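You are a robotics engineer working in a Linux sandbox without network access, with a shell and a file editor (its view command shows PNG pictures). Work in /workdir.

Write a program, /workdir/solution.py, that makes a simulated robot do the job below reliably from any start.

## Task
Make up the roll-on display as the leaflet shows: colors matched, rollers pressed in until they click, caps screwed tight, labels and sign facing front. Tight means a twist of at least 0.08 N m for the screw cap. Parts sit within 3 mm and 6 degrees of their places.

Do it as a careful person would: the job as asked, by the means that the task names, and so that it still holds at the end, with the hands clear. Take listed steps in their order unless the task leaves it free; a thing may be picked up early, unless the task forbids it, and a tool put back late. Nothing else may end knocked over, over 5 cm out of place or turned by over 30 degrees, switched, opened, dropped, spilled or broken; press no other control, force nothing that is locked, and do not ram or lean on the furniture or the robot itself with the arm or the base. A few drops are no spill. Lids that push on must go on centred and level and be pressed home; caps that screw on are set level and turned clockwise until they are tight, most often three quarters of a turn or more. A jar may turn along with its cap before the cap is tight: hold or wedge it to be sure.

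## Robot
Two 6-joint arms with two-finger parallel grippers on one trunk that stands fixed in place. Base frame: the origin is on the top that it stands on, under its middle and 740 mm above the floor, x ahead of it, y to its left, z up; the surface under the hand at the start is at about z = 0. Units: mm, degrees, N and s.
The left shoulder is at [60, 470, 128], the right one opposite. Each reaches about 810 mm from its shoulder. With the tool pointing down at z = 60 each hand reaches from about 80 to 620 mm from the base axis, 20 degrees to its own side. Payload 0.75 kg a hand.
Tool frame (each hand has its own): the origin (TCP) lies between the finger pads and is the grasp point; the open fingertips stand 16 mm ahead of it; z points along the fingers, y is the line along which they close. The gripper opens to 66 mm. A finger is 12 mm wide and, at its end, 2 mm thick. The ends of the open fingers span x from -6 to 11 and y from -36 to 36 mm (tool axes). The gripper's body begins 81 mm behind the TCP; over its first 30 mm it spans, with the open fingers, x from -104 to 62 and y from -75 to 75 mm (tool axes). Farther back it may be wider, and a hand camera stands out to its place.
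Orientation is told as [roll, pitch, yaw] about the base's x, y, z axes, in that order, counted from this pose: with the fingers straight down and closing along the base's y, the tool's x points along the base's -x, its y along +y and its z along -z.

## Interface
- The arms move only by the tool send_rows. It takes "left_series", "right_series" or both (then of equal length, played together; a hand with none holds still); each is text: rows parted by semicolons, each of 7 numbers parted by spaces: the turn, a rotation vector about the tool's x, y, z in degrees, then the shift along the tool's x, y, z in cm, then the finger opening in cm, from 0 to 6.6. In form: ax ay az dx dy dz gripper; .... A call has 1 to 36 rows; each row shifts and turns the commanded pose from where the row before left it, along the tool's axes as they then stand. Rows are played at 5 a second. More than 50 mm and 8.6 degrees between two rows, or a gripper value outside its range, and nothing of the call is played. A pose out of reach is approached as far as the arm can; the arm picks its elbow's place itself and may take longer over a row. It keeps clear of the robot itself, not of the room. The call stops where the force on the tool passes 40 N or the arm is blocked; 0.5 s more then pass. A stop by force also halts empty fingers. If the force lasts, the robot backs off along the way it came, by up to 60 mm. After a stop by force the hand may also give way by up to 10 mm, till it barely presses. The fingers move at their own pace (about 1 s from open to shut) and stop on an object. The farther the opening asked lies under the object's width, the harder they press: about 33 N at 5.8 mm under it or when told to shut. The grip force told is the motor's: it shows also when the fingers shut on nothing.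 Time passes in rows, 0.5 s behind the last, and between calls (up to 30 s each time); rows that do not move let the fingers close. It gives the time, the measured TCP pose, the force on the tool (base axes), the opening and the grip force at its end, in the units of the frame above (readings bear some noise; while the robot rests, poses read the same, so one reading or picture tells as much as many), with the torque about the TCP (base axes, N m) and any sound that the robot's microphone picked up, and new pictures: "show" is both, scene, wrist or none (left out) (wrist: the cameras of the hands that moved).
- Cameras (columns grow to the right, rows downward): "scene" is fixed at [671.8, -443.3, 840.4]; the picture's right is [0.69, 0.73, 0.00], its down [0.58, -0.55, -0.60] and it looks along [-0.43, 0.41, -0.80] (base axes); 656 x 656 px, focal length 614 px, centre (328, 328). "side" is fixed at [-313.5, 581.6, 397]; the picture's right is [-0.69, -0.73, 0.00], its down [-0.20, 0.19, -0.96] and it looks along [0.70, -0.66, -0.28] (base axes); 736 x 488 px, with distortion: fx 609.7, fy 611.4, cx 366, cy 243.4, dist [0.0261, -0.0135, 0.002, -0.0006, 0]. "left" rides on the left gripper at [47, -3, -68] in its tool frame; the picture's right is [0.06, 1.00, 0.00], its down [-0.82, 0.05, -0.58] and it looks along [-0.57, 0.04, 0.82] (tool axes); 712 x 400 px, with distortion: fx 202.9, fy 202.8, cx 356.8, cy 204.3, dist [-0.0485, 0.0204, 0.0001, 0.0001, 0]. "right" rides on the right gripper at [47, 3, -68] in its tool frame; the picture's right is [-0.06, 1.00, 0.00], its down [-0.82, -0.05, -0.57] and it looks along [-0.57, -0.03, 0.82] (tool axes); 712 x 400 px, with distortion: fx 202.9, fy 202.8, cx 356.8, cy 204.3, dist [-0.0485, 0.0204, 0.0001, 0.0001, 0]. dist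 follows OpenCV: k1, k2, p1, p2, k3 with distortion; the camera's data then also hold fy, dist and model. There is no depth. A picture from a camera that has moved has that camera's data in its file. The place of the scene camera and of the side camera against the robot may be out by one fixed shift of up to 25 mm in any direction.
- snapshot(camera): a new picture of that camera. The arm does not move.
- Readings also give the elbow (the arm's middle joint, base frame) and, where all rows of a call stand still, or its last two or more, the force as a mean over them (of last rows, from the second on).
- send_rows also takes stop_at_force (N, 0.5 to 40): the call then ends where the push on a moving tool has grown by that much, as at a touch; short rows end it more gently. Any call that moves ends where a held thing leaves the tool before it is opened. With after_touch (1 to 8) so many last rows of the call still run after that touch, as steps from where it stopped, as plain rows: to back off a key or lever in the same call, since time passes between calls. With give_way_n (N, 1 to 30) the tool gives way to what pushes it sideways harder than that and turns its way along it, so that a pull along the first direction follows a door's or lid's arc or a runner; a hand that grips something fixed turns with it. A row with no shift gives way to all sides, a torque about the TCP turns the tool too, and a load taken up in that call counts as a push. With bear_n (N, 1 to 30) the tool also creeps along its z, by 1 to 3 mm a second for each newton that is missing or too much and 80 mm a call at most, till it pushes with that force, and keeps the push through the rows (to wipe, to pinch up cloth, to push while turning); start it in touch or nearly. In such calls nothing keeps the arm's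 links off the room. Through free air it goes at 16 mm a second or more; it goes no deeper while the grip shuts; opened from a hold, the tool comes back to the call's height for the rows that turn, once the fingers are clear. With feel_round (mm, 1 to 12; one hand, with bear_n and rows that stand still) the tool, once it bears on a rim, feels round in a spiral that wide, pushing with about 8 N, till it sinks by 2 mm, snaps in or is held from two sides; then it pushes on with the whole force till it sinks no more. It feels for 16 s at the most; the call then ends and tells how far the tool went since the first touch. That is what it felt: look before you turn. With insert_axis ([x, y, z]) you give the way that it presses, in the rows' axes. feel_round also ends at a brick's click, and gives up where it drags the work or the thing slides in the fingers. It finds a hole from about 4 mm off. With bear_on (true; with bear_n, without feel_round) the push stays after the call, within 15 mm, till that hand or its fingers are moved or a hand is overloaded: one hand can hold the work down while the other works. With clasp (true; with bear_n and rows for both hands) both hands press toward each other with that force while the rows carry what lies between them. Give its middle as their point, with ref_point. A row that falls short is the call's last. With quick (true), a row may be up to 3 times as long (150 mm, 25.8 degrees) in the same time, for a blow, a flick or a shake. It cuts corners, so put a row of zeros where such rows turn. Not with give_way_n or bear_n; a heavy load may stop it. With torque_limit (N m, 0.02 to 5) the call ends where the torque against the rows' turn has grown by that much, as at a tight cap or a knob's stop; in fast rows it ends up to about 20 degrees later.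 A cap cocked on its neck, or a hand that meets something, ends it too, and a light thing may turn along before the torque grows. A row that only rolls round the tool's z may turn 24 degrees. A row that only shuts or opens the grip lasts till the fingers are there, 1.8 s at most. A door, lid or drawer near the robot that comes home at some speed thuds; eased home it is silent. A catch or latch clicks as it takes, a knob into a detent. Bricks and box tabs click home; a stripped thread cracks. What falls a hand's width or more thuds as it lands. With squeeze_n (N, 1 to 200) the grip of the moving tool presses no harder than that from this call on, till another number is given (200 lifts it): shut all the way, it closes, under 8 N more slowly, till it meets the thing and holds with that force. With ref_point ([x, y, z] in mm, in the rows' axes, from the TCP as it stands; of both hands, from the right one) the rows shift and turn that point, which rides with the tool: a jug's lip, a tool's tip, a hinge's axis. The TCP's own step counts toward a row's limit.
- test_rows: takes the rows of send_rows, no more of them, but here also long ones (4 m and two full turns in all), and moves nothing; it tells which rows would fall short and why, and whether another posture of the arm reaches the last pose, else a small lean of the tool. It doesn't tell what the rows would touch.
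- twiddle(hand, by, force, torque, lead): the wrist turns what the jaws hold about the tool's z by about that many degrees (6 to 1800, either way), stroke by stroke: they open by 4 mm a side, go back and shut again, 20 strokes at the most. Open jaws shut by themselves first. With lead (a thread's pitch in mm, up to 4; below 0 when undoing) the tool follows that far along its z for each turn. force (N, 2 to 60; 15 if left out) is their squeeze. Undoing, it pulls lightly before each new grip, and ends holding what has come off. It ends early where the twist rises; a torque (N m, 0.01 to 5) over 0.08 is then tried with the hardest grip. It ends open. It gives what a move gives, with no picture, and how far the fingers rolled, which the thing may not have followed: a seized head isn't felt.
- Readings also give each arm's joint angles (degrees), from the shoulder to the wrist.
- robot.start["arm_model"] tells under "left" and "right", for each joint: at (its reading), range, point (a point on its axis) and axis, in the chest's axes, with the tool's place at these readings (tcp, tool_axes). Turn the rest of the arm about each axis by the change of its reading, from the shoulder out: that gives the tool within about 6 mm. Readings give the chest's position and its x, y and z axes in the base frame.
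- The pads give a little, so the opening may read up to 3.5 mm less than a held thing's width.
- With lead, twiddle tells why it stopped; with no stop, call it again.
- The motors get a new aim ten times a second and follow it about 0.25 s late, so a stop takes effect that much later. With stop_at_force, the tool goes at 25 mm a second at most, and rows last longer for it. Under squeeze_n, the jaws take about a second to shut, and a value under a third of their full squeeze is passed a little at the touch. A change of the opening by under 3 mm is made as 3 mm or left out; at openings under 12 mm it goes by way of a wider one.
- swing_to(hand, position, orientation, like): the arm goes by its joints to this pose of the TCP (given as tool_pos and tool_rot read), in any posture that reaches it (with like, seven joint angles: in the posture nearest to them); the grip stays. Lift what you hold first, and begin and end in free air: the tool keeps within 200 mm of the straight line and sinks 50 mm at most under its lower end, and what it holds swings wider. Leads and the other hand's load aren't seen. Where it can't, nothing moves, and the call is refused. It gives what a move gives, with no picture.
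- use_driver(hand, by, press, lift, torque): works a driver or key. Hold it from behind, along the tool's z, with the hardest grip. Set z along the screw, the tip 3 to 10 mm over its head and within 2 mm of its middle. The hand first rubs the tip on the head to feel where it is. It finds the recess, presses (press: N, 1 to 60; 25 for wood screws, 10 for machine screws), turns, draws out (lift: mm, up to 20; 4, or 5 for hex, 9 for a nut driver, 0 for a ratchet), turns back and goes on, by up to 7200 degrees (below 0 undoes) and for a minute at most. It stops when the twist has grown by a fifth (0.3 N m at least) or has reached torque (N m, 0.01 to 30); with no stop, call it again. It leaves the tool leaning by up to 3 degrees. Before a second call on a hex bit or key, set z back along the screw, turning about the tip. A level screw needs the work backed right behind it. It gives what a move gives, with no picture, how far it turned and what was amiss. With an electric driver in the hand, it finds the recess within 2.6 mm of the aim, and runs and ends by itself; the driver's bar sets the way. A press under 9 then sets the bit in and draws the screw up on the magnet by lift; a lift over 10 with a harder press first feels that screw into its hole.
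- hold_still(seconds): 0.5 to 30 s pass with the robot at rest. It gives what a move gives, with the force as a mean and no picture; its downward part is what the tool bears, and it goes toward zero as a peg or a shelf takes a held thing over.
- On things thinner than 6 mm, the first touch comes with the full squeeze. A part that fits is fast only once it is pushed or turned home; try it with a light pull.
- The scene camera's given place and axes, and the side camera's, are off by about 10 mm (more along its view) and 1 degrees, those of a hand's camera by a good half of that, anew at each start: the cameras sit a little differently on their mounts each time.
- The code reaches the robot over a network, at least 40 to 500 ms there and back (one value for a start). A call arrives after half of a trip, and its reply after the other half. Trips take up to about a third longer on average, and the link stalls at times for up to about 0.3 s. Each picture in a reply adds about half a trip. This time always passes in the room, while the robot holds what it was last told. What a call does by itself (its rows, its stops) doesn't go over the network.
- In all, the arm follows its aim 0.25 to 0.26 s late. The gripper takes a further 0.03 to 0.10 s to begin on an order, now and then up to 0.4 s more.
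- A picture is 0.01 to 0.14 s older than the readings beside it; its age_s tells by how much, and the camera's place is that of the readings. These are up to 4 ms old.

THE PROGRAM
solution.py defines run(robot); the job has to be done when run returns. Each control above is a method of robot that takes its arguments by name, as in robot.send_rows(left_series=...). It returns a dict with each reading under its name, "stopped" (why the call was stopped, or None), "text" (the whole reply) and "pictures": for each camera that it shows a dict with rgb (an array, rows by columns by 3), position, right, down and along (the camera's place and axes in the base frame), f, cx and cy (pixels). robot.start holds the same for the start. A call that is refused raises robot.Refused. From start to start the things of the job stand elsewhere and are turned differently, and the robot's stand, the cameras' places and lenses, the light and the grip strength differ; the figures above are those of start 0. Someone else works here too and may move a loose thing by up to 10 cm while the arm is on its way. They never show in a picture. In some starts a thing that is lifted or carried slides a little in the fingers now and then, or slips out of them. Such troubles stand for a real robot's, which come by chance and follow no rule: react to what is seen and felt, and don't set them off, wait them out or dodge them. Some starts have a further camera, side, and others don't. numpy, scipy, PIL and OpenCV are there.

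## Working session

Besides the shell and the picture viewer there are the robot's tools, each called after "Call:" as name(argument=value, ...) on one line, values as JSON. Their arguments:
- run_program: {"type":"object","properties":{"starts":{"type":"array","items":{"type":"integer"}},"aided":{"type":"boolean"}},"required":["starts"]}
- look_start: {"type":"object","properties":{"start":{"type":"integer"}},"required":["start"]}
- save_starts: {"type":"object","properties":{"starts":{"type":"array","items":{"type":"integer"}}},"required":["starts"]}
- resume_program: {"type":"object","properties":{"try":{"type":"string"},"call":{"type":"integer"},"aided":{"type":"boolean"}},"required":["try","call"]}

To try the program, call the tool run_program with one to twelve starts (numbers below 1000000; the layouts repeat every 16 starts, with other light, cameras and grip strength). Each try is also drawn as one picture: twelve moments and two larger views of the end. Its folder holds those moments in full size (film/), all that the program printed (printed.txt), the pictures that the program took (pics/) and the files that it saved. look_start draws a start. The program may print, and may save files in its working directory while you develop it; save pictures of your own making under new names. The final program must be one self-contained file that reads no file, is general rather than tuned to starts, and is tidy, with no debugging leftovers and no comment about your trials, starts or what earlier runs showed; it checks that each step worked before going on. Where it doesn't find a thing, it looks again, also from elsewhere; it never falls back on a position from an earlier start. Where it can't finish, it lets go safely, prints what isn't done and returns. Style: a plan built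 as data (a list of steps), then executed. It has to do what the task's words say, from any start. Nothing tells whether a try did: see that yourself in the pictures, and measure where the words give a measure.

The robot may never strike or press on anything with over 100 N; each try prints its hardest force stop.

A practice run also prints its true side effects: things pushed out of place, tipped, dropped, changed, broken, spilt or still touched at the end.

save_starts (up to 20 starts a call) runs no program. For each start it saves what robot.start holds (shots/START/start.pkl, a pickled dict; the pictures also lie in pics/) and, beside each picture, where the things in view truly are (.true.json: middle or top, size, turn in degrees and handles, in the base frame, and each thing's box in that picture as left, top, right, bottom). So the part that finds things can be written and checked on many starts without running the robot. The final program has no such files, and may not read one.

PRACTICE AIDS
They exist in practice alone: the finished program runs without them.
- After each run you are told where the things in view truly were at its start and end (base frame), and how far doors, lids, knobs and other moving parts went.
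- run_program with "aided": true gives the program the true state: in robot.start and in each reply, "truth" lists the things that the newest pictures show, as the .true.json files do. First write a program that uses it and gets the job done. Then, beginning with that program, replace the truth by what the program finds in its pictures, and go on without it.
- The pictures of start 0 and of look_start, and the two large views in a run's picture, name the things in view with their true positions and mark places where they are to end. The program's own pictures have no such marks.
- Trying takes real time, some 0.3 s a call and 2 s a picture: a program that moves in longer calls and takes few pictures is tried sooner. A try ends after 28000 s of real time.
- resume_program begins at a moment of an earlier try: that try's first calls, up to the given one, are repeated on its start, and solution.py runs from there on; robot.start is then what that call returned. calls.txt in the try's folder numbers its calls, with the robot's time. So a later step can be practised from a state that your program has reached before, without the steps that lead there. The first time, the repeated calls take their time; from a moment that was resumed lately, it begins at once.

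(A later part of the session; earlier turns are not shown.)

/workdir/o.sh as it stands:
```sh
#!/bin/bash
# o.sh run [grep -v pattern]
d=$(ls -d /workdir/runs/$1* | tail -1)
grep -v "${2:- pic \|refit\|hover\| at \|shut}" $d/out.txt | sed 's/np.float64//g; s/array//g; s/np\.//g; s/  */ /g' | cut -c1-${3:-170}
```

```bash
                onward = 0 if goal is None else min(
                    self.best_leg(arm, part, rest, there[arm], goal, last[arm]).cost for arm in self.arms)
                cost = 3 + leg.cost + onward + (lying and part.kind == 'cap')
                if cost < best[0]:
                    best, direct = (cost, leg), False
        if not np.isfinite(best[0]):
            raise NoWay(f'no way to carry the {part.name} was found')
        leg = best[1]
        note('plan', part.name, leg.arm.name, 'direct' if direct else 'relay', round(best[0], 2), 'grip', leg.number, 'tilts', [round(np.degrees(np.arctan2(-(T @ leg.grip)[2, 0], -(T @ leg.grip)[2, 2]))) for T in (leg.source, leg.target)], leg.target[:3, 3]) #D
        return leg, direct

    # ------------------------------------------------------------------------ examining

    def locate(self, part):
        """Find a part's exact pose in a close picture."""
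        for _ in range(4):
            if part.pose is None:
                part.missed = True
            if any(other.missed for other in self.parts.values()):
                self.find_missed()
            if part.pose is None:
                raise Trouble(f'the {part.name} is not to be found')
            slant = 35 * DEG if part.kind == 'bottle' else 0
            view = self.look_at(part.middle, lambda d: 2 * np.abs(angle_between(d, Z) - slant), [part])
            found = self.search_seat([view], part) if self.on_bottle(part) else search_part(
                [view], part.kind, part.color, self.ground,
                lambda place: norm((place - part.middle)[:2]) < 40 and self.may_lie(part, place), CLOSE_UP)
            note('locate', part.name, [(round(s, 2), middle_of(part.kind, T).round(1), is_lying(T)) for s, T in found[:2]]) #D
            part.missed = not found or found[0][0] < .5
            if not part.missed:
                same = norm(middle_of(part.kind, found[0][1]) - part.middle) < 10
                part.pose, part.views = found[0][1], [view] + part.views[:6] * int(same)
                return
        raise Trouble(f'the {part.name} is not where it seemed to be')

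    def examine(self, part):
        """Locate a part, and look at it from other sides until its front and its top are known."""
        self.locate(part)
        kind, color, eyes = part.kind, part.color, []
        for _ in range(6):
            aligned = [(view, fit_part([view], kind, color, part.pose, CLOSE_UP)[0]) for view in part.views]
            if kind == 'bottle':
                if is_lying(part.pose) and neck_evidence(aligned) < 0:
                    part.pose = turned_over(kind, part.pose)
                    continue
                shares = logo_shares(aligned, color)
                note('logo', shares) #D
                unseen = np.isnan(shares)
                if np.nan_to_num(shares).max() > .35 or unseen.sum() == 1:
                    part.pose = part.pose @ Bottle.sides[np.where(unseen, .35, shares).argmax()]
                    return
                if is_lying(part.pose):
                    return
                wanted = -(part.pose @ Bottle.sides)[unseen | ~unseen.any(), :3, 0]
            elif is_lying(part.pose):
                evidence = end_evidence(aligned, kind, color)
                note('end', round(evidence, 2)) #D
                if abs(evidence) > 1:
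                    if evidence < 0:
                        part.pose = fit_part(part.views[:1], kind, color, turned_over(kind, part.pose), CLOSE_UP)[0]
                    return
                wanted = np.array([part.pose[:3, 2], -part.pose[:3, 2]])
            else:
                return
            view = self.look_at(part.middle, lambda d: -5 * np.clip(d @ wanted.T, 0, .65).sum(1)
                                + sum(4 * (angle_between(d, eye) < 25 * DEG) for eye in eyes), [part])
            eyes.append(view.eye - part.middle)
            part.views.append(view)
        raise Trouble(f'it is not clear which way the {part.name} faces')

    @staticmethod
    def refit(view, part, T, spread, frame=None, least=.35):
        """A part's pose fitted near T, or None where the view doesn't show it there."""
        if part.kind == 'sign':
            return fit_sign([view], T, spread, T @ shift(z=100) if frame is None else frame)
        T, count = fit_part([view], part.kind, part.color, T, spread, frame)
        score = agreement([view], part.kind, part.color, T)
        note('  refit', part.name, count, round(score, 2)) #D
        return T if count >= 12 and score > least else None

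    # ------------------------------------------------------------------------ picking

    def widest_opening(self, arm, part, T, width):
        q = arm.ik(pose(place=np.outer((0, HOVER / 3, HOVER), Z)) @ T, arm.q)
        q, things = q[~np.isnan(q).any(1)], self.obstacles(arm, [part])[1:]
        extras = np.array([20, 16, 12, 9, 6.5, 5])
        gaps = [arm_clearance(arm, q, width + extra, things).min(initial=6) for extra in extras]
        return width + extras[np.minimum(gaps, extras / 2).argmax()]

    def close_in(self, arm, part, source, grip, width, hover=HOVER):
        """Bring the open fingers round a part, looking at it on the way down; gives its pose."""
        self.make_room(arm)
        self.travel(arm, self.reach(arm, arm.leaned(shift(z=hover) @ source @ grip, 12), arm.ik(source @ grip)))
        arm.fingers(self.widest_opening(arm, part, source @ grip, width))
        for height in (hover, 20):
            arm.settle(arm.leaned(shift(z=height) @ source @ grip, 12), 1.5, 2.5)
            seen = self.refit(self.look(arm), part, source, CLOSE_UP)
            if seen is None or norm(seen[:3, 3] - source[:3, 3]) > 12:
                part.missed = True
                raise Trouble(f'the {part.name} has left its place')
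            if any(other.missed and norm(other.middle - part.middle) < 260 for other in self.lying_about()):
                raise Trouble('something nearby has been moved')
            note('  hover', log6(seen @ inv(source))[:3] / DEG, seen[:3, 3] - source[:3, 3]) #D
            part.pose = source = seen
        goal = arm.leaned(source @ grip, 6)
        arm.settle(arm.leaned(shift(z=14) @ goal, 6), 1.0, 2.5, PADS[:3, 3])
        arm.move(goal, 10)
        arm.settle(goal, 1.2, 1.2, PADS[:3, 3], 3)
        note('  at', log6(inv(goal) @ arm.tool)[:3] / DEG, (arm.tool @ PADS - goal @ PADS)[:3, 3], arm.tool[2, 3]) #D
        return source

    def pick(self, part, leg):
        """Take a part as planned and lift it."""
        arm, width = leg.arm, GRIPS[part.kind].widths[leg.number]
        part.failed_at.append(leg.source @ leg.grip)
        source = self.close_in(arm, part, leg.source, leg.grip, width)
        arm.fingers(0)
        note('  shut', arm.opening, arm.reply[arm.name + '_finger_force']) #D
        off = log6(inv(arm.tool @ PADS) @ source @ leg.grip @ PADS) * [0, 1, 0, 1, 0, 1]
        arm.held, arm.source, arm.width = part, source, width
        arm.grasp = PADS @ exp6(off) @ inv(PADS) @ inv(leg.grip)
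        part.seated, part.views = False, []
        if abs(arm.opening - width + 1) > 3.5:
            self.let_go(arm, source)
            raise Trouble(f'the grip on the {part.name} is not right')
        part.failed_at.pop()
        arm.move(arm.leaned(shift(z=self.lift_for(part, source)) @ source @ leg.grip, 12), 12)
        self.check_grasp(arm, self.look(arm))

    def check_grasp(self, arm, view):
        """Measure how the part lies in the fingers now; it may have slid or turned."""
        part, T, pads = arm.held, arm.tool @ arm.grasp, arm.tool @ PADS
        if arm.opening < arm.width / 3:
            raise Trouble(f'the {part.name} slipped out of the fingers')
        seen = T if part.kind == 'sign' else self.refit(view, part, T, IN_HAND, pads, .7)
        if seen is None and part.kind in SEATS:
            seen, count = fit_pose([view], lambda view, now, reach: measure_silhouette(view, SHAPES[part.kind], now, reach),
                                   T, pads, IN_HAND, (3, 1.5, 1))
            note('  silhouette', count) #D
            seen = seen if count > 20 else None
        if seen is None or norm(seen[:3, 3] - T[:3, 3]) > 4:
            seen = self.search_hand(view, part, T, pads)
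        change = log6(inv(pads) @ seen @ inv(T) @ pads) #D
        note('  in hand', change[:3] / DEG, change[3:], arm.opening) #D
        arm.grasp = inv(arm.tool) @ seen
        if abs(arm.opening - arm.width + 1) > 4:
            raise Trouble(f'the {part.name} slid in the fingers')

    @staticmethod
    def search_hand(view, part, T, pads):
        """Find a part that has slid or turned between the pads."""
        kind, color, half, options = part.kind, part.color, SHAPES[part.kind].height / 2, []
        for turn in np.arange(-60, 61, 15) * DEG:
            moves = [pads @ exp6(np.array([0, turn, 0, x * half, 0, z * half])) @ inv(pads) @ T
                     for x in np.linspace(-.8, .8, 9) for z in np.linspace(-.4, 1.1, 11)]
            seen = max(moves, key=lambda option: agreement([view], kind, color, option))
            seen, count = fit_part([view], kind, color, seen, SLIPPED, pads, (8, 4, 2, 1, 1))
            turned = angle_between(seen[:3, 2], T[:3, 2])
            options.append((agreement([view], kind, color, seen) * (count >= 12) - .15 * turned, seen))
        score, seen = max(options, key=lambda option: option[0])
        note('  SLID', round(score, 2)) #D
        if score < .45:
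            raise Trouble(f'the {part.name} is not seen in the fingers')
        return seen

    # ------------------------------------------------------------------------ placing

    @staticmethod
    def reach(arm, T, near=None):
        q = arm.ik(T, None if near is None or np.isnan(near).any() else near)
        if np.isnan(q).any():
            raise Trouble(f'the {arm.name} arm cannot reach the place')
        return q

    def carry(self, arm, target, height):
        """Bring the held part over its target, and look how it lies in the fingers."""
        tool = target @ inv(arm.grasp)
        self.travel(arm, self.reach(arm, arm.leaned(shift(z=height) @ tool, 12), arm.ik(tool)))
        self.check_grasp(arm, self.look(arm))

    @staticmethod
    def steer(arm, target, across=.7, along=1.5):
        """Bring the held part to a pose, minding its foot."""
        arm.settle(target @ inv(arm.grasp), across, along, arm.grasp[:3, 3])

    def withdraw(self, arm, part, width):
        """Open the fingers a little and lift the hand off."""
        tool = arm.tool
        arm.fingers(max(self.widest_opening(arm, part, tool, width), arm.opening + 6))
        arm.move(arm.leaned(shift(z=20) @ tool, 12), 8)
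        arm.move(arm.leaned(shift(z=HOVER) @ tool, 12), 12)

    def let_go(self, arm, T):
        part, arm.held = arm.held, None
        part.pose = T
        self.withdraw(arm, part, arm.width)

    @staticmethod
    def touch_down(arm, target, above, below):
        """Lower the held part in small steps till it rests on something; gives its height over the target."""
        start = arm.force[2]
        for height in np.arange(above, -below - .1, -2.5):
            arm.move(shift(z=height) @ target @ inv(arm.grasp), 6)
            reached = (arm.tool @ arm.grasp)[2, 3] - target[2, 3]
            note('  touch', height, (arm.tool @ arm.grasp)[:3, 3] - target[:3, 3], arm.force) #D
            if reached - height > 3 or arm.force[2] - start > 9:
                arm.follow([arm.q])
                break
        return reached

    def set_down(self, arm, target):
        """Lower the held part on to a level place and let go."""
        self.steer(arm, shift(z=9) @ target, 2.5, 2.5)
        self.touch_down(arm, target, 3, 7)
        self.let_go(arm, target)

    def relay(self, part, leg):
        self.pick(part, leg)
        self.carry(leg.arm, leg.target, HOVER)
        self.set_down(leg.arm, leg.target)

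    def move_aside(self, part, away_from):
        self.examine(part)
        self.relay(part, self.plan_transfer(part, None, away_from=away_from)[0])

    def unblock(self, part):
        """Move away the loose neighbor that hinders a grip on a part most."""
        def cost_without(other):
            things = self.obstacles(without=[part, other])
            return min(self.hold_costs(arm, part, part.pose, things).min() for arm in self.arms)

        near = [other for other in self.lying_about() if other is not part and other.kind in SHAPES
                and not other.seated and not self.on_bottle(other) and norm(other.middle - part.middle) < 170]
        for other in sorted(near, key=lambda other: min(cost_without(other), 50) + norm(other.middle - part.middle) / 10):
            try:
                return self.move_aside(other, part.middle)
            except NoWay:
                continue
        raise Trouble(f'the {part.name} cannot be taken where it lies')

    def fetch(self, part, goal, liking=0.0):
        """Take a part so that it can be set at the goal, by way of a free spot if need be."""
        for _ in range(6):
            self.examine(part)
            try:
                leg, direct = self.plan_transfer(part, goal, liking)
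            except NoWay:
                self.unblock(part)
                continue
            if direct:
                self.pick(part, leg)
                return leg
            self.relay(part, leg)
        raise Trouble(f'the {part.name} could not be brought near its place')

    # ------------------------------------------------------------------------ after a trouble

    def put_aside(self, arm):
        """Set down whatever an arm holds, in the grip as it is, on a free spot."""
        part = arm.held
        try:
            self.check_grasp(arm, self.look(arm))
        except Trouble:
            self.note_losses()
        if arm.held:
            part.pose, things, options = arm.tool @ arm.grasp, self.obstacles(arm), []
            rests = [arm.source] + [resting(part.kind, *spot[:2], heading * DEG, lying)
                                    for spot in (self.free_spots(part, things) if part.kind in SHAPES else ())
                                    for heading in range(0, 360, 30) for lying in (False, True)]
            for rest in rests:
                targets = rest @ SPINS[::{'bottle': 6, 'sign': 24}.get(part.kind, 1)]
                tools = targets @ inv(arm.grasp)
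                q = np.stack([arm.ik(shift(z=height) @ tools) for height in (1.5, HOVER)], 1)
                for k in np.flatnonzero(~np.isnan(q).any((1, 2)) & (tools[:, 2, 2] < -.5) & (np.abs(tools[:, 2, 1]) < .3)):
                    if arm_clearance(arm, q[k], arm.opening + 7, things).min() > 0:
                        unsteady = is_lying(rest) != (part.kind == 'plug')
                        options.append((posture_cost(q[k, 0]) + norm(rest[:3, 3] - part.middle) / 100 + 6 * unsteady, targets[k]))
            if not options:
                raise Trouble(f'there is no place to put the {part.name} down')
            target = min(options, key=lambda option: option[0])[1]
            self.travel(arm, self.reach(arm, arm.leaned(shift(z=self.lift_for(part, target)) @ target @ inv(arm.grasp), 12)))
            self.set_down(arm, target)

    def note_losses(self):
        for arm in self.arms:
            part = arm.held
            if part and arm.opening < arm.width / 3:
                part.pose, part.missed, arm.held = arm.tool @ arm.grasp, True, None

    def recover(self):
        """After a trouble: both hands empty and well above the table."""
        for arm in self.arms:
            arm.read(self.robot.hold_still(seconds=.5))
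        self.note_losses()
        for arm in self.arms:
            if not arm.held and arm.opening > 3 and arm.grip < arm.opening - 1:
                arm.fingers(arm.opening + 8)
            low = (arm.tool @ arm.grasp if arm.held else arm.tool)[2, 3]
            wanted = 45 + (self.ground(arm.tool[:3, 3]) if arm.held and self.calibrated else 60)
            if self.calibrated and abs(apply(inv(self.rack), arm.tool[:3, 3])[0]) < 30:
                wanted = max(wanted, 115 if arm.held else 140)
            if low < wanted:
                arm.move(arm.leaned(shift(z=wanted - low) @ arm.tool, 12), 10)
            if arm.held:
                self.put_aside(arm)
E
cat > src/80_job.py <<'E'


# ---------------------------------------------------------------------------- the job

PRESS_FORCES = (24, 30)
TWIST_SQUEEZE, TIGHT = 24, .2  # N, and the N m to which a cap is twisted
TWIST_GRIP = tool_pose((0, 0, SHAPES['cap'].height + FINGERTIP - 17))


class Job(Handling):
    """The steps of the job. Each one checks its result, and may be tried again after a Trouble."""

    def pocket(self, color, rack=None):
        return (self.rack if rack is None else rack) @ shift(0, POCKET_Y[color], POCKET_FLOOR)

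    @staticmethod
    def hide_load(view, arm):
        for T, half, _ in arm.held.blocks(arm.tool @ arm.grasp):
            view.hide(apply(T, np.array(list(itertools.product((1, -1), repeat=3))) * (half + .5)))

    def rack_in(self, view, point):
        """The rack's pose as a view shows it near a point."""
        seen, count = fit_pose([view], lambda view, T, reach: measure_rack(view, inv(T) @ view.camera, reach + 1),
                               self.rack, pose(place=point), IN_RACK * [1, 1, .6, .8, .8, .7], (4, 2, 1))
        note('  rack', count, apply(seen @ inv(self.rack), point) - point) #D
        return seen if count > 18 else self.rack

    def neck_offset(self, view, color):
        """How far off its known place a view shows the neck of a bottle."""
        def measure(view, T, reach):
            points, *pixels = measure_outline(view, 'plug', color, T @ shift(z=SEATS['plug']), reach)
            return joined(measure_outline(view, 'bottle', color, T, reach),
                          measure_silhouette(view, PLUGGED_NECK if plugged else NECK, T, reach),
                          *[(points + Z * SEATS['plug'], *pixels)] * plugged)

        T, plugged = self.parts['bottle', color].pose, self.parts['plug', color].seated
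        seen, count = fit_pose([view], measure, T, T @ shift(z=76), IN_RACK, (4, 2, 1.2, 1))
        note('  neck', count, apply(seen, Z * 76) - apply(T, Z * 76)) #D
        return (apply(seen, Z * 76) - apply(T, Z * 76)) * (count > 15)

    def sink(self, arm, target, rim, inside, lead_in):
        """Lower the held part past a rim till it is inside (heights over the target); gives its aim.

        Where it rests on the rim, it is lifted and tried a little to one side.
        """
        for offset in np.array([0 * X, X, -X, Y, -Y, X + Y, -X - Y, X - Y, Y - X]) * lead_in:
            aim = pose(place=offset @ target[:3, :3].T) @ target
            self.steer(arm, shift(z=rim + 4) @ aim)
            for height in np.linspace(rim, inside - 3.5, int((rim - inside) / 4) + 3):
                arm.move(shift(z=height) @ aim @ inv(arm.grasp), 6)
                reached = (arm.tool @ arm.grasp)[2, 3] - target[2, 3]
                note('  sink', round(height, 1), (arm.tool @ arm.grasp)[:3, 3] - target[:3, 3], arm.force) #D
                if reached - height > 5:
                    break
            if reached < inside:
                return aim
            rim = min(rim, reached + 1)
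            arm.move(shift(z=rim + 5) @ aim @ inv(arm.grasp), 6)
        raise Trouble(f'the {arm.held.name} does not go into its place')

    # ------------------------------------------------------------------------ bottles

    def stand_bottle(self, color):
        bottle, rim = self.parts['bottle', color], RACK_TOP - POCKET_FLOOR
        arm = self.fetch(bottle, self.pocket(color)).arm
        self.carry(arm, self.pocket(color), rim + 32)
        self.steer(arm, shift(z=rim + 14) @ self.pocket(color), 3, 4)
        view = self.look(arm)
        self.check_grasp(arm, view)
        self.hide_load(view, arm)
        target = self.pocket(color, self.rack_in(view, self.pocket(color)[:3, 3] + Z * rim))
        self.sink(arm, target, rim, rim - 4, 2.0)
        arm.move(shift(z=5) @ target @ inv(arm.grasp), 8)
        self.touch_down(arm, target, 0, 7)
        self.let_go(arm, self.pocket(color))
        self.check_bottle(color)

    def check_bottle(self, color):
        """See from the front that a bottle stands in its pocket and shows its logo."""
        bottle, front = self.parts['bottle', color], self.rack[:3, :3] @ unit(np.array([-1, 0, .9]))
        view = self.look_at(bottle.middle + Z * 10, lambda d: 6 * angle_between(d, front), [bottle])
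        seen = self.refit(view, bottle, bottle.pose, IN_RACK * [10, 10, 10, 1, 1, 2])
        off = None if seen is None else log6(inv(self.pocket(color, self.rack_in(view, bottle.middle))) @ seen)
        note('check bottle', None if off is None else (off[:3] / DEG, off[3:], logo_shares([(view, seen)], color))) #D
        if off is None or norm(off[3:]) > 4.5 or norm(off[:3]) > 6 * DEG:
            bottle.missed = True
            raise Trouble(f'the {bottle.name} does not stand in its pocket')
        if not logo_shares([(view, seen)], color)[0] > .3:
            bottle.views = [view]
            raise Trouble(f'the {bottle.name} does not face front')
        bottle.seated = True

    # ------------------------------------------------------------------------ plugs and caps

    def put_on(self, part, liking, rim, inside, lead_in):
        """Set a plug or a cap loosely on its bottle."""
        leg = self.fetch(part, self.seat(part), liking)
        arm, target = leg.arm, leg.target
        self.carry(arm, target, max(rim + 14, 40))
        eye = ((target @ inv(arm.grasp) @ arm.mount)[:3, 3] - target[:3, 3]) * [1, 1, 0]
        aside = max(62 - norm(eye), 0)
        for place in (unit(eye) * aside + Z * (rim + 7 + aside / 2), Z * (rim + 7)):
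            q = arm.ik(pose(place=place) @ target @ inv(arm.grasp), arm.q)
            if not np.isnan(q).any() and arm_clearance(arm, q, arm.opening, self.obstacles(arm)) > 3:
                break
        self.steer(arm, pose(place=place) @ target, 2.5, 2.5)
        view = self.look(arm)
        self.check_grasp(arm, view)
        self.hide_load(view, arm)
        target = pose(place=self.neck_offset(view, part.color)) @ target
        aim = self.sink(arm, target, rim, inside, lead_in)
        height = self.touch_down(arm, aim, inside - 4, 3)
        note('put on', part.name, round(height, 1)) #D
        self.let_go(arm, self.seat(part) @ shift(z=4 if part.kind == 'cap' else 2))

    def fit_plug(self, color):
        """Set a roller plug in its bottle's neck, take it again from above, and press till it clicks."""
        plug, grips = self.parts['plug', color], GRIPS['plug']
        if plug.missed or not self.on_bottle(plug):
            self.put_on(plug, np.where(grips.tilts < 0, 1.5, 0), 9, 5.5, 1.8)
        things, steep = self.obstacles(without=[plug]), np.abs(grips.tilts[:, None])
        costs = [self.hold_costs(arm, plug, plug.pose, things) + np.where(steep > 30, np.inf, steep / 5) for arm in self.arms]
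        leg = min((self.best_leg(arm, plug, plug.pose, cost, plug.pose, cost) for arm, cost in zip(self.arms, costs)),
                  key=lambda leg: leg.cost)
        if not np.isfinite(leg.cost):
            raise Trouble(f'the {plug.name} cannot be pressed from above')
        arm, width = leg.arm, grips.widths[leg.number]
        plug.failed_at.append(leg.source @ leg.grip)
        self.close_in(arm, plug, leg.source, leg.grip, width)
        arm.fingers(0)
        top, clicked = arm.tool[2, 3], False
        for force in PRESS_FORCES * int(abs(arm.opening - width + 1) < 3.5):
            arm.send(np.zeros((14, 6)), bear_n=force, insert_axis=(-arm.tool[2, :3]).tolist())
            note('press', grips.tilts[leg.number], force, round(arm.tool[2, 3] - top, 1), arm.force, arm.heard) #D
            arm.aim, clicked = None, 'snap' in arm.heard or 'click' in arm.heard
            if clicked:
                break
        arm.follow([arm.q])
        self.withdraw(arm, plug, width)
        if not clicked:
            raise Trouble(f'the {plug.name} did not click')
        plug.pose, plug.seated = self.seat(plug), True

    def twisting_arm(self, cap):
        """The arm that can roll its hand right round a cap with the least lean."""
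        def cost(arm):
            T = arm.leaned(cap.pose @ TWIST_GRIP, 6)
            q = joint_angles(arm.shoulder, T) - arm.offsets + np.outer(np.arange(24) * 15 * DEG, np.arange(6) == 5)
            if np.isnan(q).any() or arm_clearance(arm, q, 38, self.obstacles(without=[cap])).min() < 0:
                return np.inf
            return angle_between(T[:3, 2], -Z) + norm(cap.middle - arm.shoulder) / 1e5

        arm = min(self.arms, key=cost)
        if not np.isfinite(cost(arm)):
            raise Trouble(f'the {cap.name} cannot be turned from above')
        return arm

    def twist(self, arm):
        """Turn what the fingers hold clockwise as far as the wrist goes; tells if it came tight."""
        def roll(degrees, count, **options):
            arm.send(np.tile(np.r_[0, 0, degrees * DEG, 0, 0, 0], (count, 1)), **options)
            arm.aim = None
            return arm.torque @ -arm.tool[:3, 2]

        while arm.q[5] < 135 * DEG:
            torque = roll(8, min(int((150 - arm.q[5] / DEG) / 8), 36), bear_n=4, torque_limit=.15)
            note('twist', round(arm.q[5] / DEG), round(torque, 2), round(arm.tool[2, 3], 1), arm.opening, arm.force) #D
            if abs(arm.opening - 26) > 3.5:
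                raise Trouble('the cap is not between the fingers')
            if arm.reply['stopped']:
                torques = [0.0]
                while len(torques) < 9 and max(torques) < TIGHT:
                    torques.append(roll(2.2, 1))
                note('  tighten', np.round(np.array(torques) * 100)) #D
                if max(torques) >= TIGHT or sorted(torques)[-3] > .7 * TIGHT:
                    return True
        return False

    def screw_cap(self, color):
        """Set a cap on its bottle, take it again from above, and screw it tight."""
        cap = self.parts['cap', color]
        if cap.missed or not self.on_bottle(cap):
            self.put_on(cap, np.abs(GRIPS['cap'].tilts) / 60, 30, 8, 1.8)
        arm, tight = self.twisting_arm(cap), False
        q = joint_angles(arm.shoulder, arm.leaned(cap.pose @ TWIST_GRIP, 6)) - arm.offsets
        grip = TWIST_GRIP @ spin(Z, -155 * DEG - q[5])
        start = arm.leaned(self.close_in(arm, cap, cap.pose, grip, 27, 32) @ grip, 6)
        for _ in range(4):
            arm.fingers(0, TWIST_SQUEEZE)
            tight = self.twist(arm)
            if tight:
                break
            arm.fingers(39)
            arm.follow([np.r_[arm.q[:5], -155 * DEG]])
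            arm.settle(start, 1.2, 2.5, PADS[:3, 3], 3)
        self.withdraw(arm, cap, 27)
        if not tight:
            raise Trouble(f'the {cap.name} did not come tight')
        cap.pose, cap.seated = self.seat(cap), True


def attempt(job, action, *arguments, tries=6):
    for _ in range(tries):
        try:
            return action(job, *arguments)
        except Trouble as trouble:
            note('TROUBLE', trouble) #D
            for _ in range(3):
                try:
                    job.recover()
                    break
                except Trouble as again:
                    note('TROUBLE in recovery', again) #D
    raise Trouble('too many tries')
E
cat > exp/e4.py <<'E'
def run(robot):
    job=Job(Count(robot))
    try:
        job.set_up(); save_state(job,'setup')
        for name,f in (('bottle',Job.stand_bottle),('plug',Job.fit_plug),('cap',Job.screw_cap)):
            for c in range(6):
                try: attempt(job,f,c,tries=3)
                except Trouble as t: P('FAILED',name,c)
                save_state(job,f'{name}{c}')
    except Exception: P(traceback.format_exc())
    dump(job)
E
cat > exp/g.py <<'E'
STATE='/workdir/runs/019_start0/state_397.pkl'
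def go(job):
    job.parts['bottle',5].seated=False; job.parts['bottle',5].missed=True
    attempt(job,Job.stand_bottle,5,tries=3); save_state(job,'bottle5')
    for c in (1,0,5):
        attempt(job,Job.fit_plug,c,tries=2); save_state(job,f'plug{c}')
    for c in (1,5):
        attempt(job,Job.screw_cap,c,tries=2); save_state(job,f'cap{c}')
E
python3 build.py exp/head.py exp/res.py exp/g.py; python3 -m pyflakes lib.py 2>/dev/null | head; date
```

```text
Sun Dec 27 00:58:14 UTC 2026
```

Call:
resume_program(try="019_start0", call=397)

```text
start 0: the program ran to its end; ended at 1090 s after 198 calls; force stops 0; side effects: none; picture: runs/027_start0/film.png
truly, at the start (base frame, mm): lavender oil bottle middle [389.0, 362.0, 38.0], turned -126.0 degrees; rose oil bottle middle [455.0, 13.0, 38.0], turned -28.0 degrees; orange oil bottle middle [214.0, 190.0, 38.0], turned 60.0 degrees; lemon oil bottle middle [252.0, 262.0, 38.0], turned 94.0 degrees; mint oil bottle middle [318.0, 281.0, 38.0], turned -136.0 degrees; juniper oil bottle middle [498.0, 329.0, 38.0], turned 65.0 degrees; wooden sign middle [431.0, -367.0, 76.0], turned -83.0 degrees; roller plug middle [92.0, -247.0, 9.0], turned 52.0 degrees; screw cap middle [344.0, -364.0, 17.0], turned -128.0 degrees; roller plug middle [279.0, -177.0, 9.0], turned -29.0 degrees; screw cap middle [142.0, -363.0, 17.0], turned -100.0 degrees; roller plug middle [388.0, 196.0, 9.0], turned -7.0 degrees; screw cap middle [249.0, -263.0, 17.0], turned -86.0 degrees; roller plug middle [463.0, 144.0, 9.0], turned -138.0 degrees; screw cap middle [307.0, -447.0, 17.0], turned -125.0 degrees; roller plug middle [457.0, -81.0, 9.0], turned 33.0 degrees
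truly, at the end (base frame, mm): lavender oil bottle middle [350.0, 115.0, 46.0], turned -90.0 degrees; rose oil bottle middle [350.0, 57.0, 46.0], turned -90.0 degrees; orange oil bottle middle [351.0, -1.0, 46.0], turned -90.0 degrees; lemon oil bottle middle [350.0, -59.0, 46.0], turned -90.0 degrees; mint oil bottle middle [350.0, -117.0, 46.0], turned -90.0 degrees; juniper oil bottle middle [350.0, -175.0, 46.0], turned -90.0 degrees; wooden sign middle [431.0, -367.0, 76.0], turned -83.0 degrees; roller plug middle [92.0, -247.0, 9.0], turned 52.0 degrees; screw cap middle [344.0, -364.0, 17.0], turned -128.0 degrees; roller plug middle [164.0, 42.0, 9.0], turned -31.0 degrees; screw cap middle [142.0, -363.0, 17.0], turned -100.0 degrees; roller plug middle [388.0, 196.0, 9.0], turned -7.0 degrees; screw cap middle [249.0, -263.0, 17.0], turned -86.0 degrees; roller plug middle [463.0, 144.0, 9.0], turned -138.0 degrees; screw cap middle [307.0, -447.0, 17.0], turned -125.0 degrees; roller plug middle [457.0, -81.0, 9.0], turned 33.0 degrees
```

```bash
cd /workdir && ./o.sh 027 'pic \|hover\|refit\| at \|shut\|touch\|missed?' 200 | tail -120
```

```text
find juniper bottle 0.72 (([282.1, -78. , 15. ]), True_)
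locate juniper bottle [((0.75), ([283.1, -76.4, 14.8]), True_), ((0.75), ([282.4, -78.5, 14.8]), True_)]
logo [ 0. nan nan 1.]
locate rose plug [((0.84), ([ 281.1, -175.7, 9.1]), True_), ((0.8), ([ 281.2, -170.4, 8.7]), True_)]
end 0.67
end 1.3
plan rose plug right relay 4.11 grip 1 tilts [-6, -6] [153.5 -0. 10.1]
 in hand [-0. 0.1 0. ] [-1.1 -0.1 0.7] 16.9
 silhouette 0
 SLID 0.61
 in hand [ 0.6 -15.3 1.2] [-4.1 -0.8 4.3] 16.6
locate juniper bottle [((0.77), ([283.1, -76.6, 14.6]), True_), ((0.77), ([282.4, -78.6, 14.7]), True_)]
logo [ 0. nan nan 1.]
locate rose plug [((0.86), ([135.3, 1.1, 9. ]), True_), ((0.85), ([135.2, 1. , 9. ]), True_)]
end 0.88
end 1.45
plan rose plug right relay 3.63 grip 0 tilts [-16, -16] [153.5 -0. 10.1]
 silhouette 15
 SLID 0.68
 in hand [ 0.5 -6.9 1.3] [-17.6 -1.1 35.3] 17.7
 in hand [0.5 0.2 0.4] [-0.7 -0.6 1.1] 17.7
locate juniper bottle [((0.78), ([282.1, -78.4, 14.9]), True_), ((0.78), ([282.1, -78.5, 14.8]), True_)]
logo [ 0. nan nan 1.]
locate rose plug []
find rose plug 0.84 (([164.6, 44.1, 9.5]), True_)
locate rose plug [((0.88), ([164.9, 43.6, 8.9]), True_), ((0.87), ([164.9, 43.5, 8.9]), True_)]
end 1.83
plan rose plug left relay 3.67 grip 20 tilts [-4, -4] [126.5 0. 10.1]
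 in hand [-0. 1.2 0.3] [-0.8 -0.1 1.1] 17.7
TROUBLE no clear way for the left arm
 in hand [0. 1.1 0.2] [-0.2 -0. 0.6] 17.7
locate juniper bottle [((0.73), ([281.9, -78.9, 14.5]), True_), ((0.73), ([282.6, -77. , 14.5]), True_)]
logo [0. nan nan 0.9]
locate rose plug [((0.86), ([165.2, 43.7, 9.1]), True_), ((0.86), ([165.3, 43.7, 9.1]), True_)]
end 0.85
end 1.59
plan rose plug left relay 3.66 grip 20 tilts [-4, -4] [126.5 0. 10.1]
 in hand [0. 0.8 0.1] [-0.2 0.1 0.5] 16.4
TROUBLE no clear way for the left arm
 in hand [0. 0.7 0.2] [-0.2 0. 0.7] 16.4
locate juniper bottle [((0.76), ([282. , -78.5, 14.7]), True_), ((0.76), ([282. , -78.5, 14.7]), True_)]
logo [0. 0.4 nan nan]
plan juniper bottle right relay 7.17 grip 4 tilts [-30, 60] [160. -40. 0.]
 SLID 0.95
 in hand [-0.1 0.4 0. ] [-0.1 -0.1 -0.2] 29.1
 in hand [-0. -0.3 -0.1] [-0.2 -0. 0.2] 29.1
locate juniper bottle [((0.91), ([162.1, -41.3, 37.1]), False_), ((0.71), ([163.9, -45.5, 14.7]), True_)]
logo [ 0. nan nan nan]
logo [ 0. 0. 0. nan]
plan juniper bottle right direct 0.91 grip 0 tilts [0, 0] [ 352.4 -173.5 8. ]
 in hand [-0.1 -0.8 -0. ] [-0.7 -0.1 0.5] 29.1
 in hand [0. 0.4 0. ] [0.2 0.1 0.1] 29.1
 in hand [-0. 0.2 -0. ] [-0.1 -0.1 0.4] 29.1
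 rack 15 [-0.2 -2.9 0.4]
 sink 22.0 [ 0.1 0.3 21. ] [1.7 0.6 0.4]
 sink 19.5 [-0.2 -0.3 19.3] [-1.4 -0.6 -0.2]
 sink 17.0 [-0.4 -0.2 16.2] [-0.1 -0.2 0.3]
 sink 14.5 [-0.1 0.1 14. ] [-2.6 -2.2 -0.9]
 rack 72 [-0.1 -0.1 -0.1]
check bottle (([-0. , -1.7, 1.1]), ([ 1.5, -0.1, -3.2]), ([ 0., nan, nan, nan]))
TROUBLE the juniper bottle does not face front
Traceback (most recent call last):
 File "solution.py", line 2157, in run
 try: go(job)
 ~~^^^^^
 File "solution.py", line 2165, in go
 attempt(job,Job.stand_bottle,5,tries=3); save_state(job,'bottle5')
 ~~~~~~~^^^^^^^^^^^^^^^^^^^^^^^^^^^^^^^^
 File "solution.py", line 2106, in attempt
 raise Trouble('too many tries')
<run_path>.Trouble: too many tries
```

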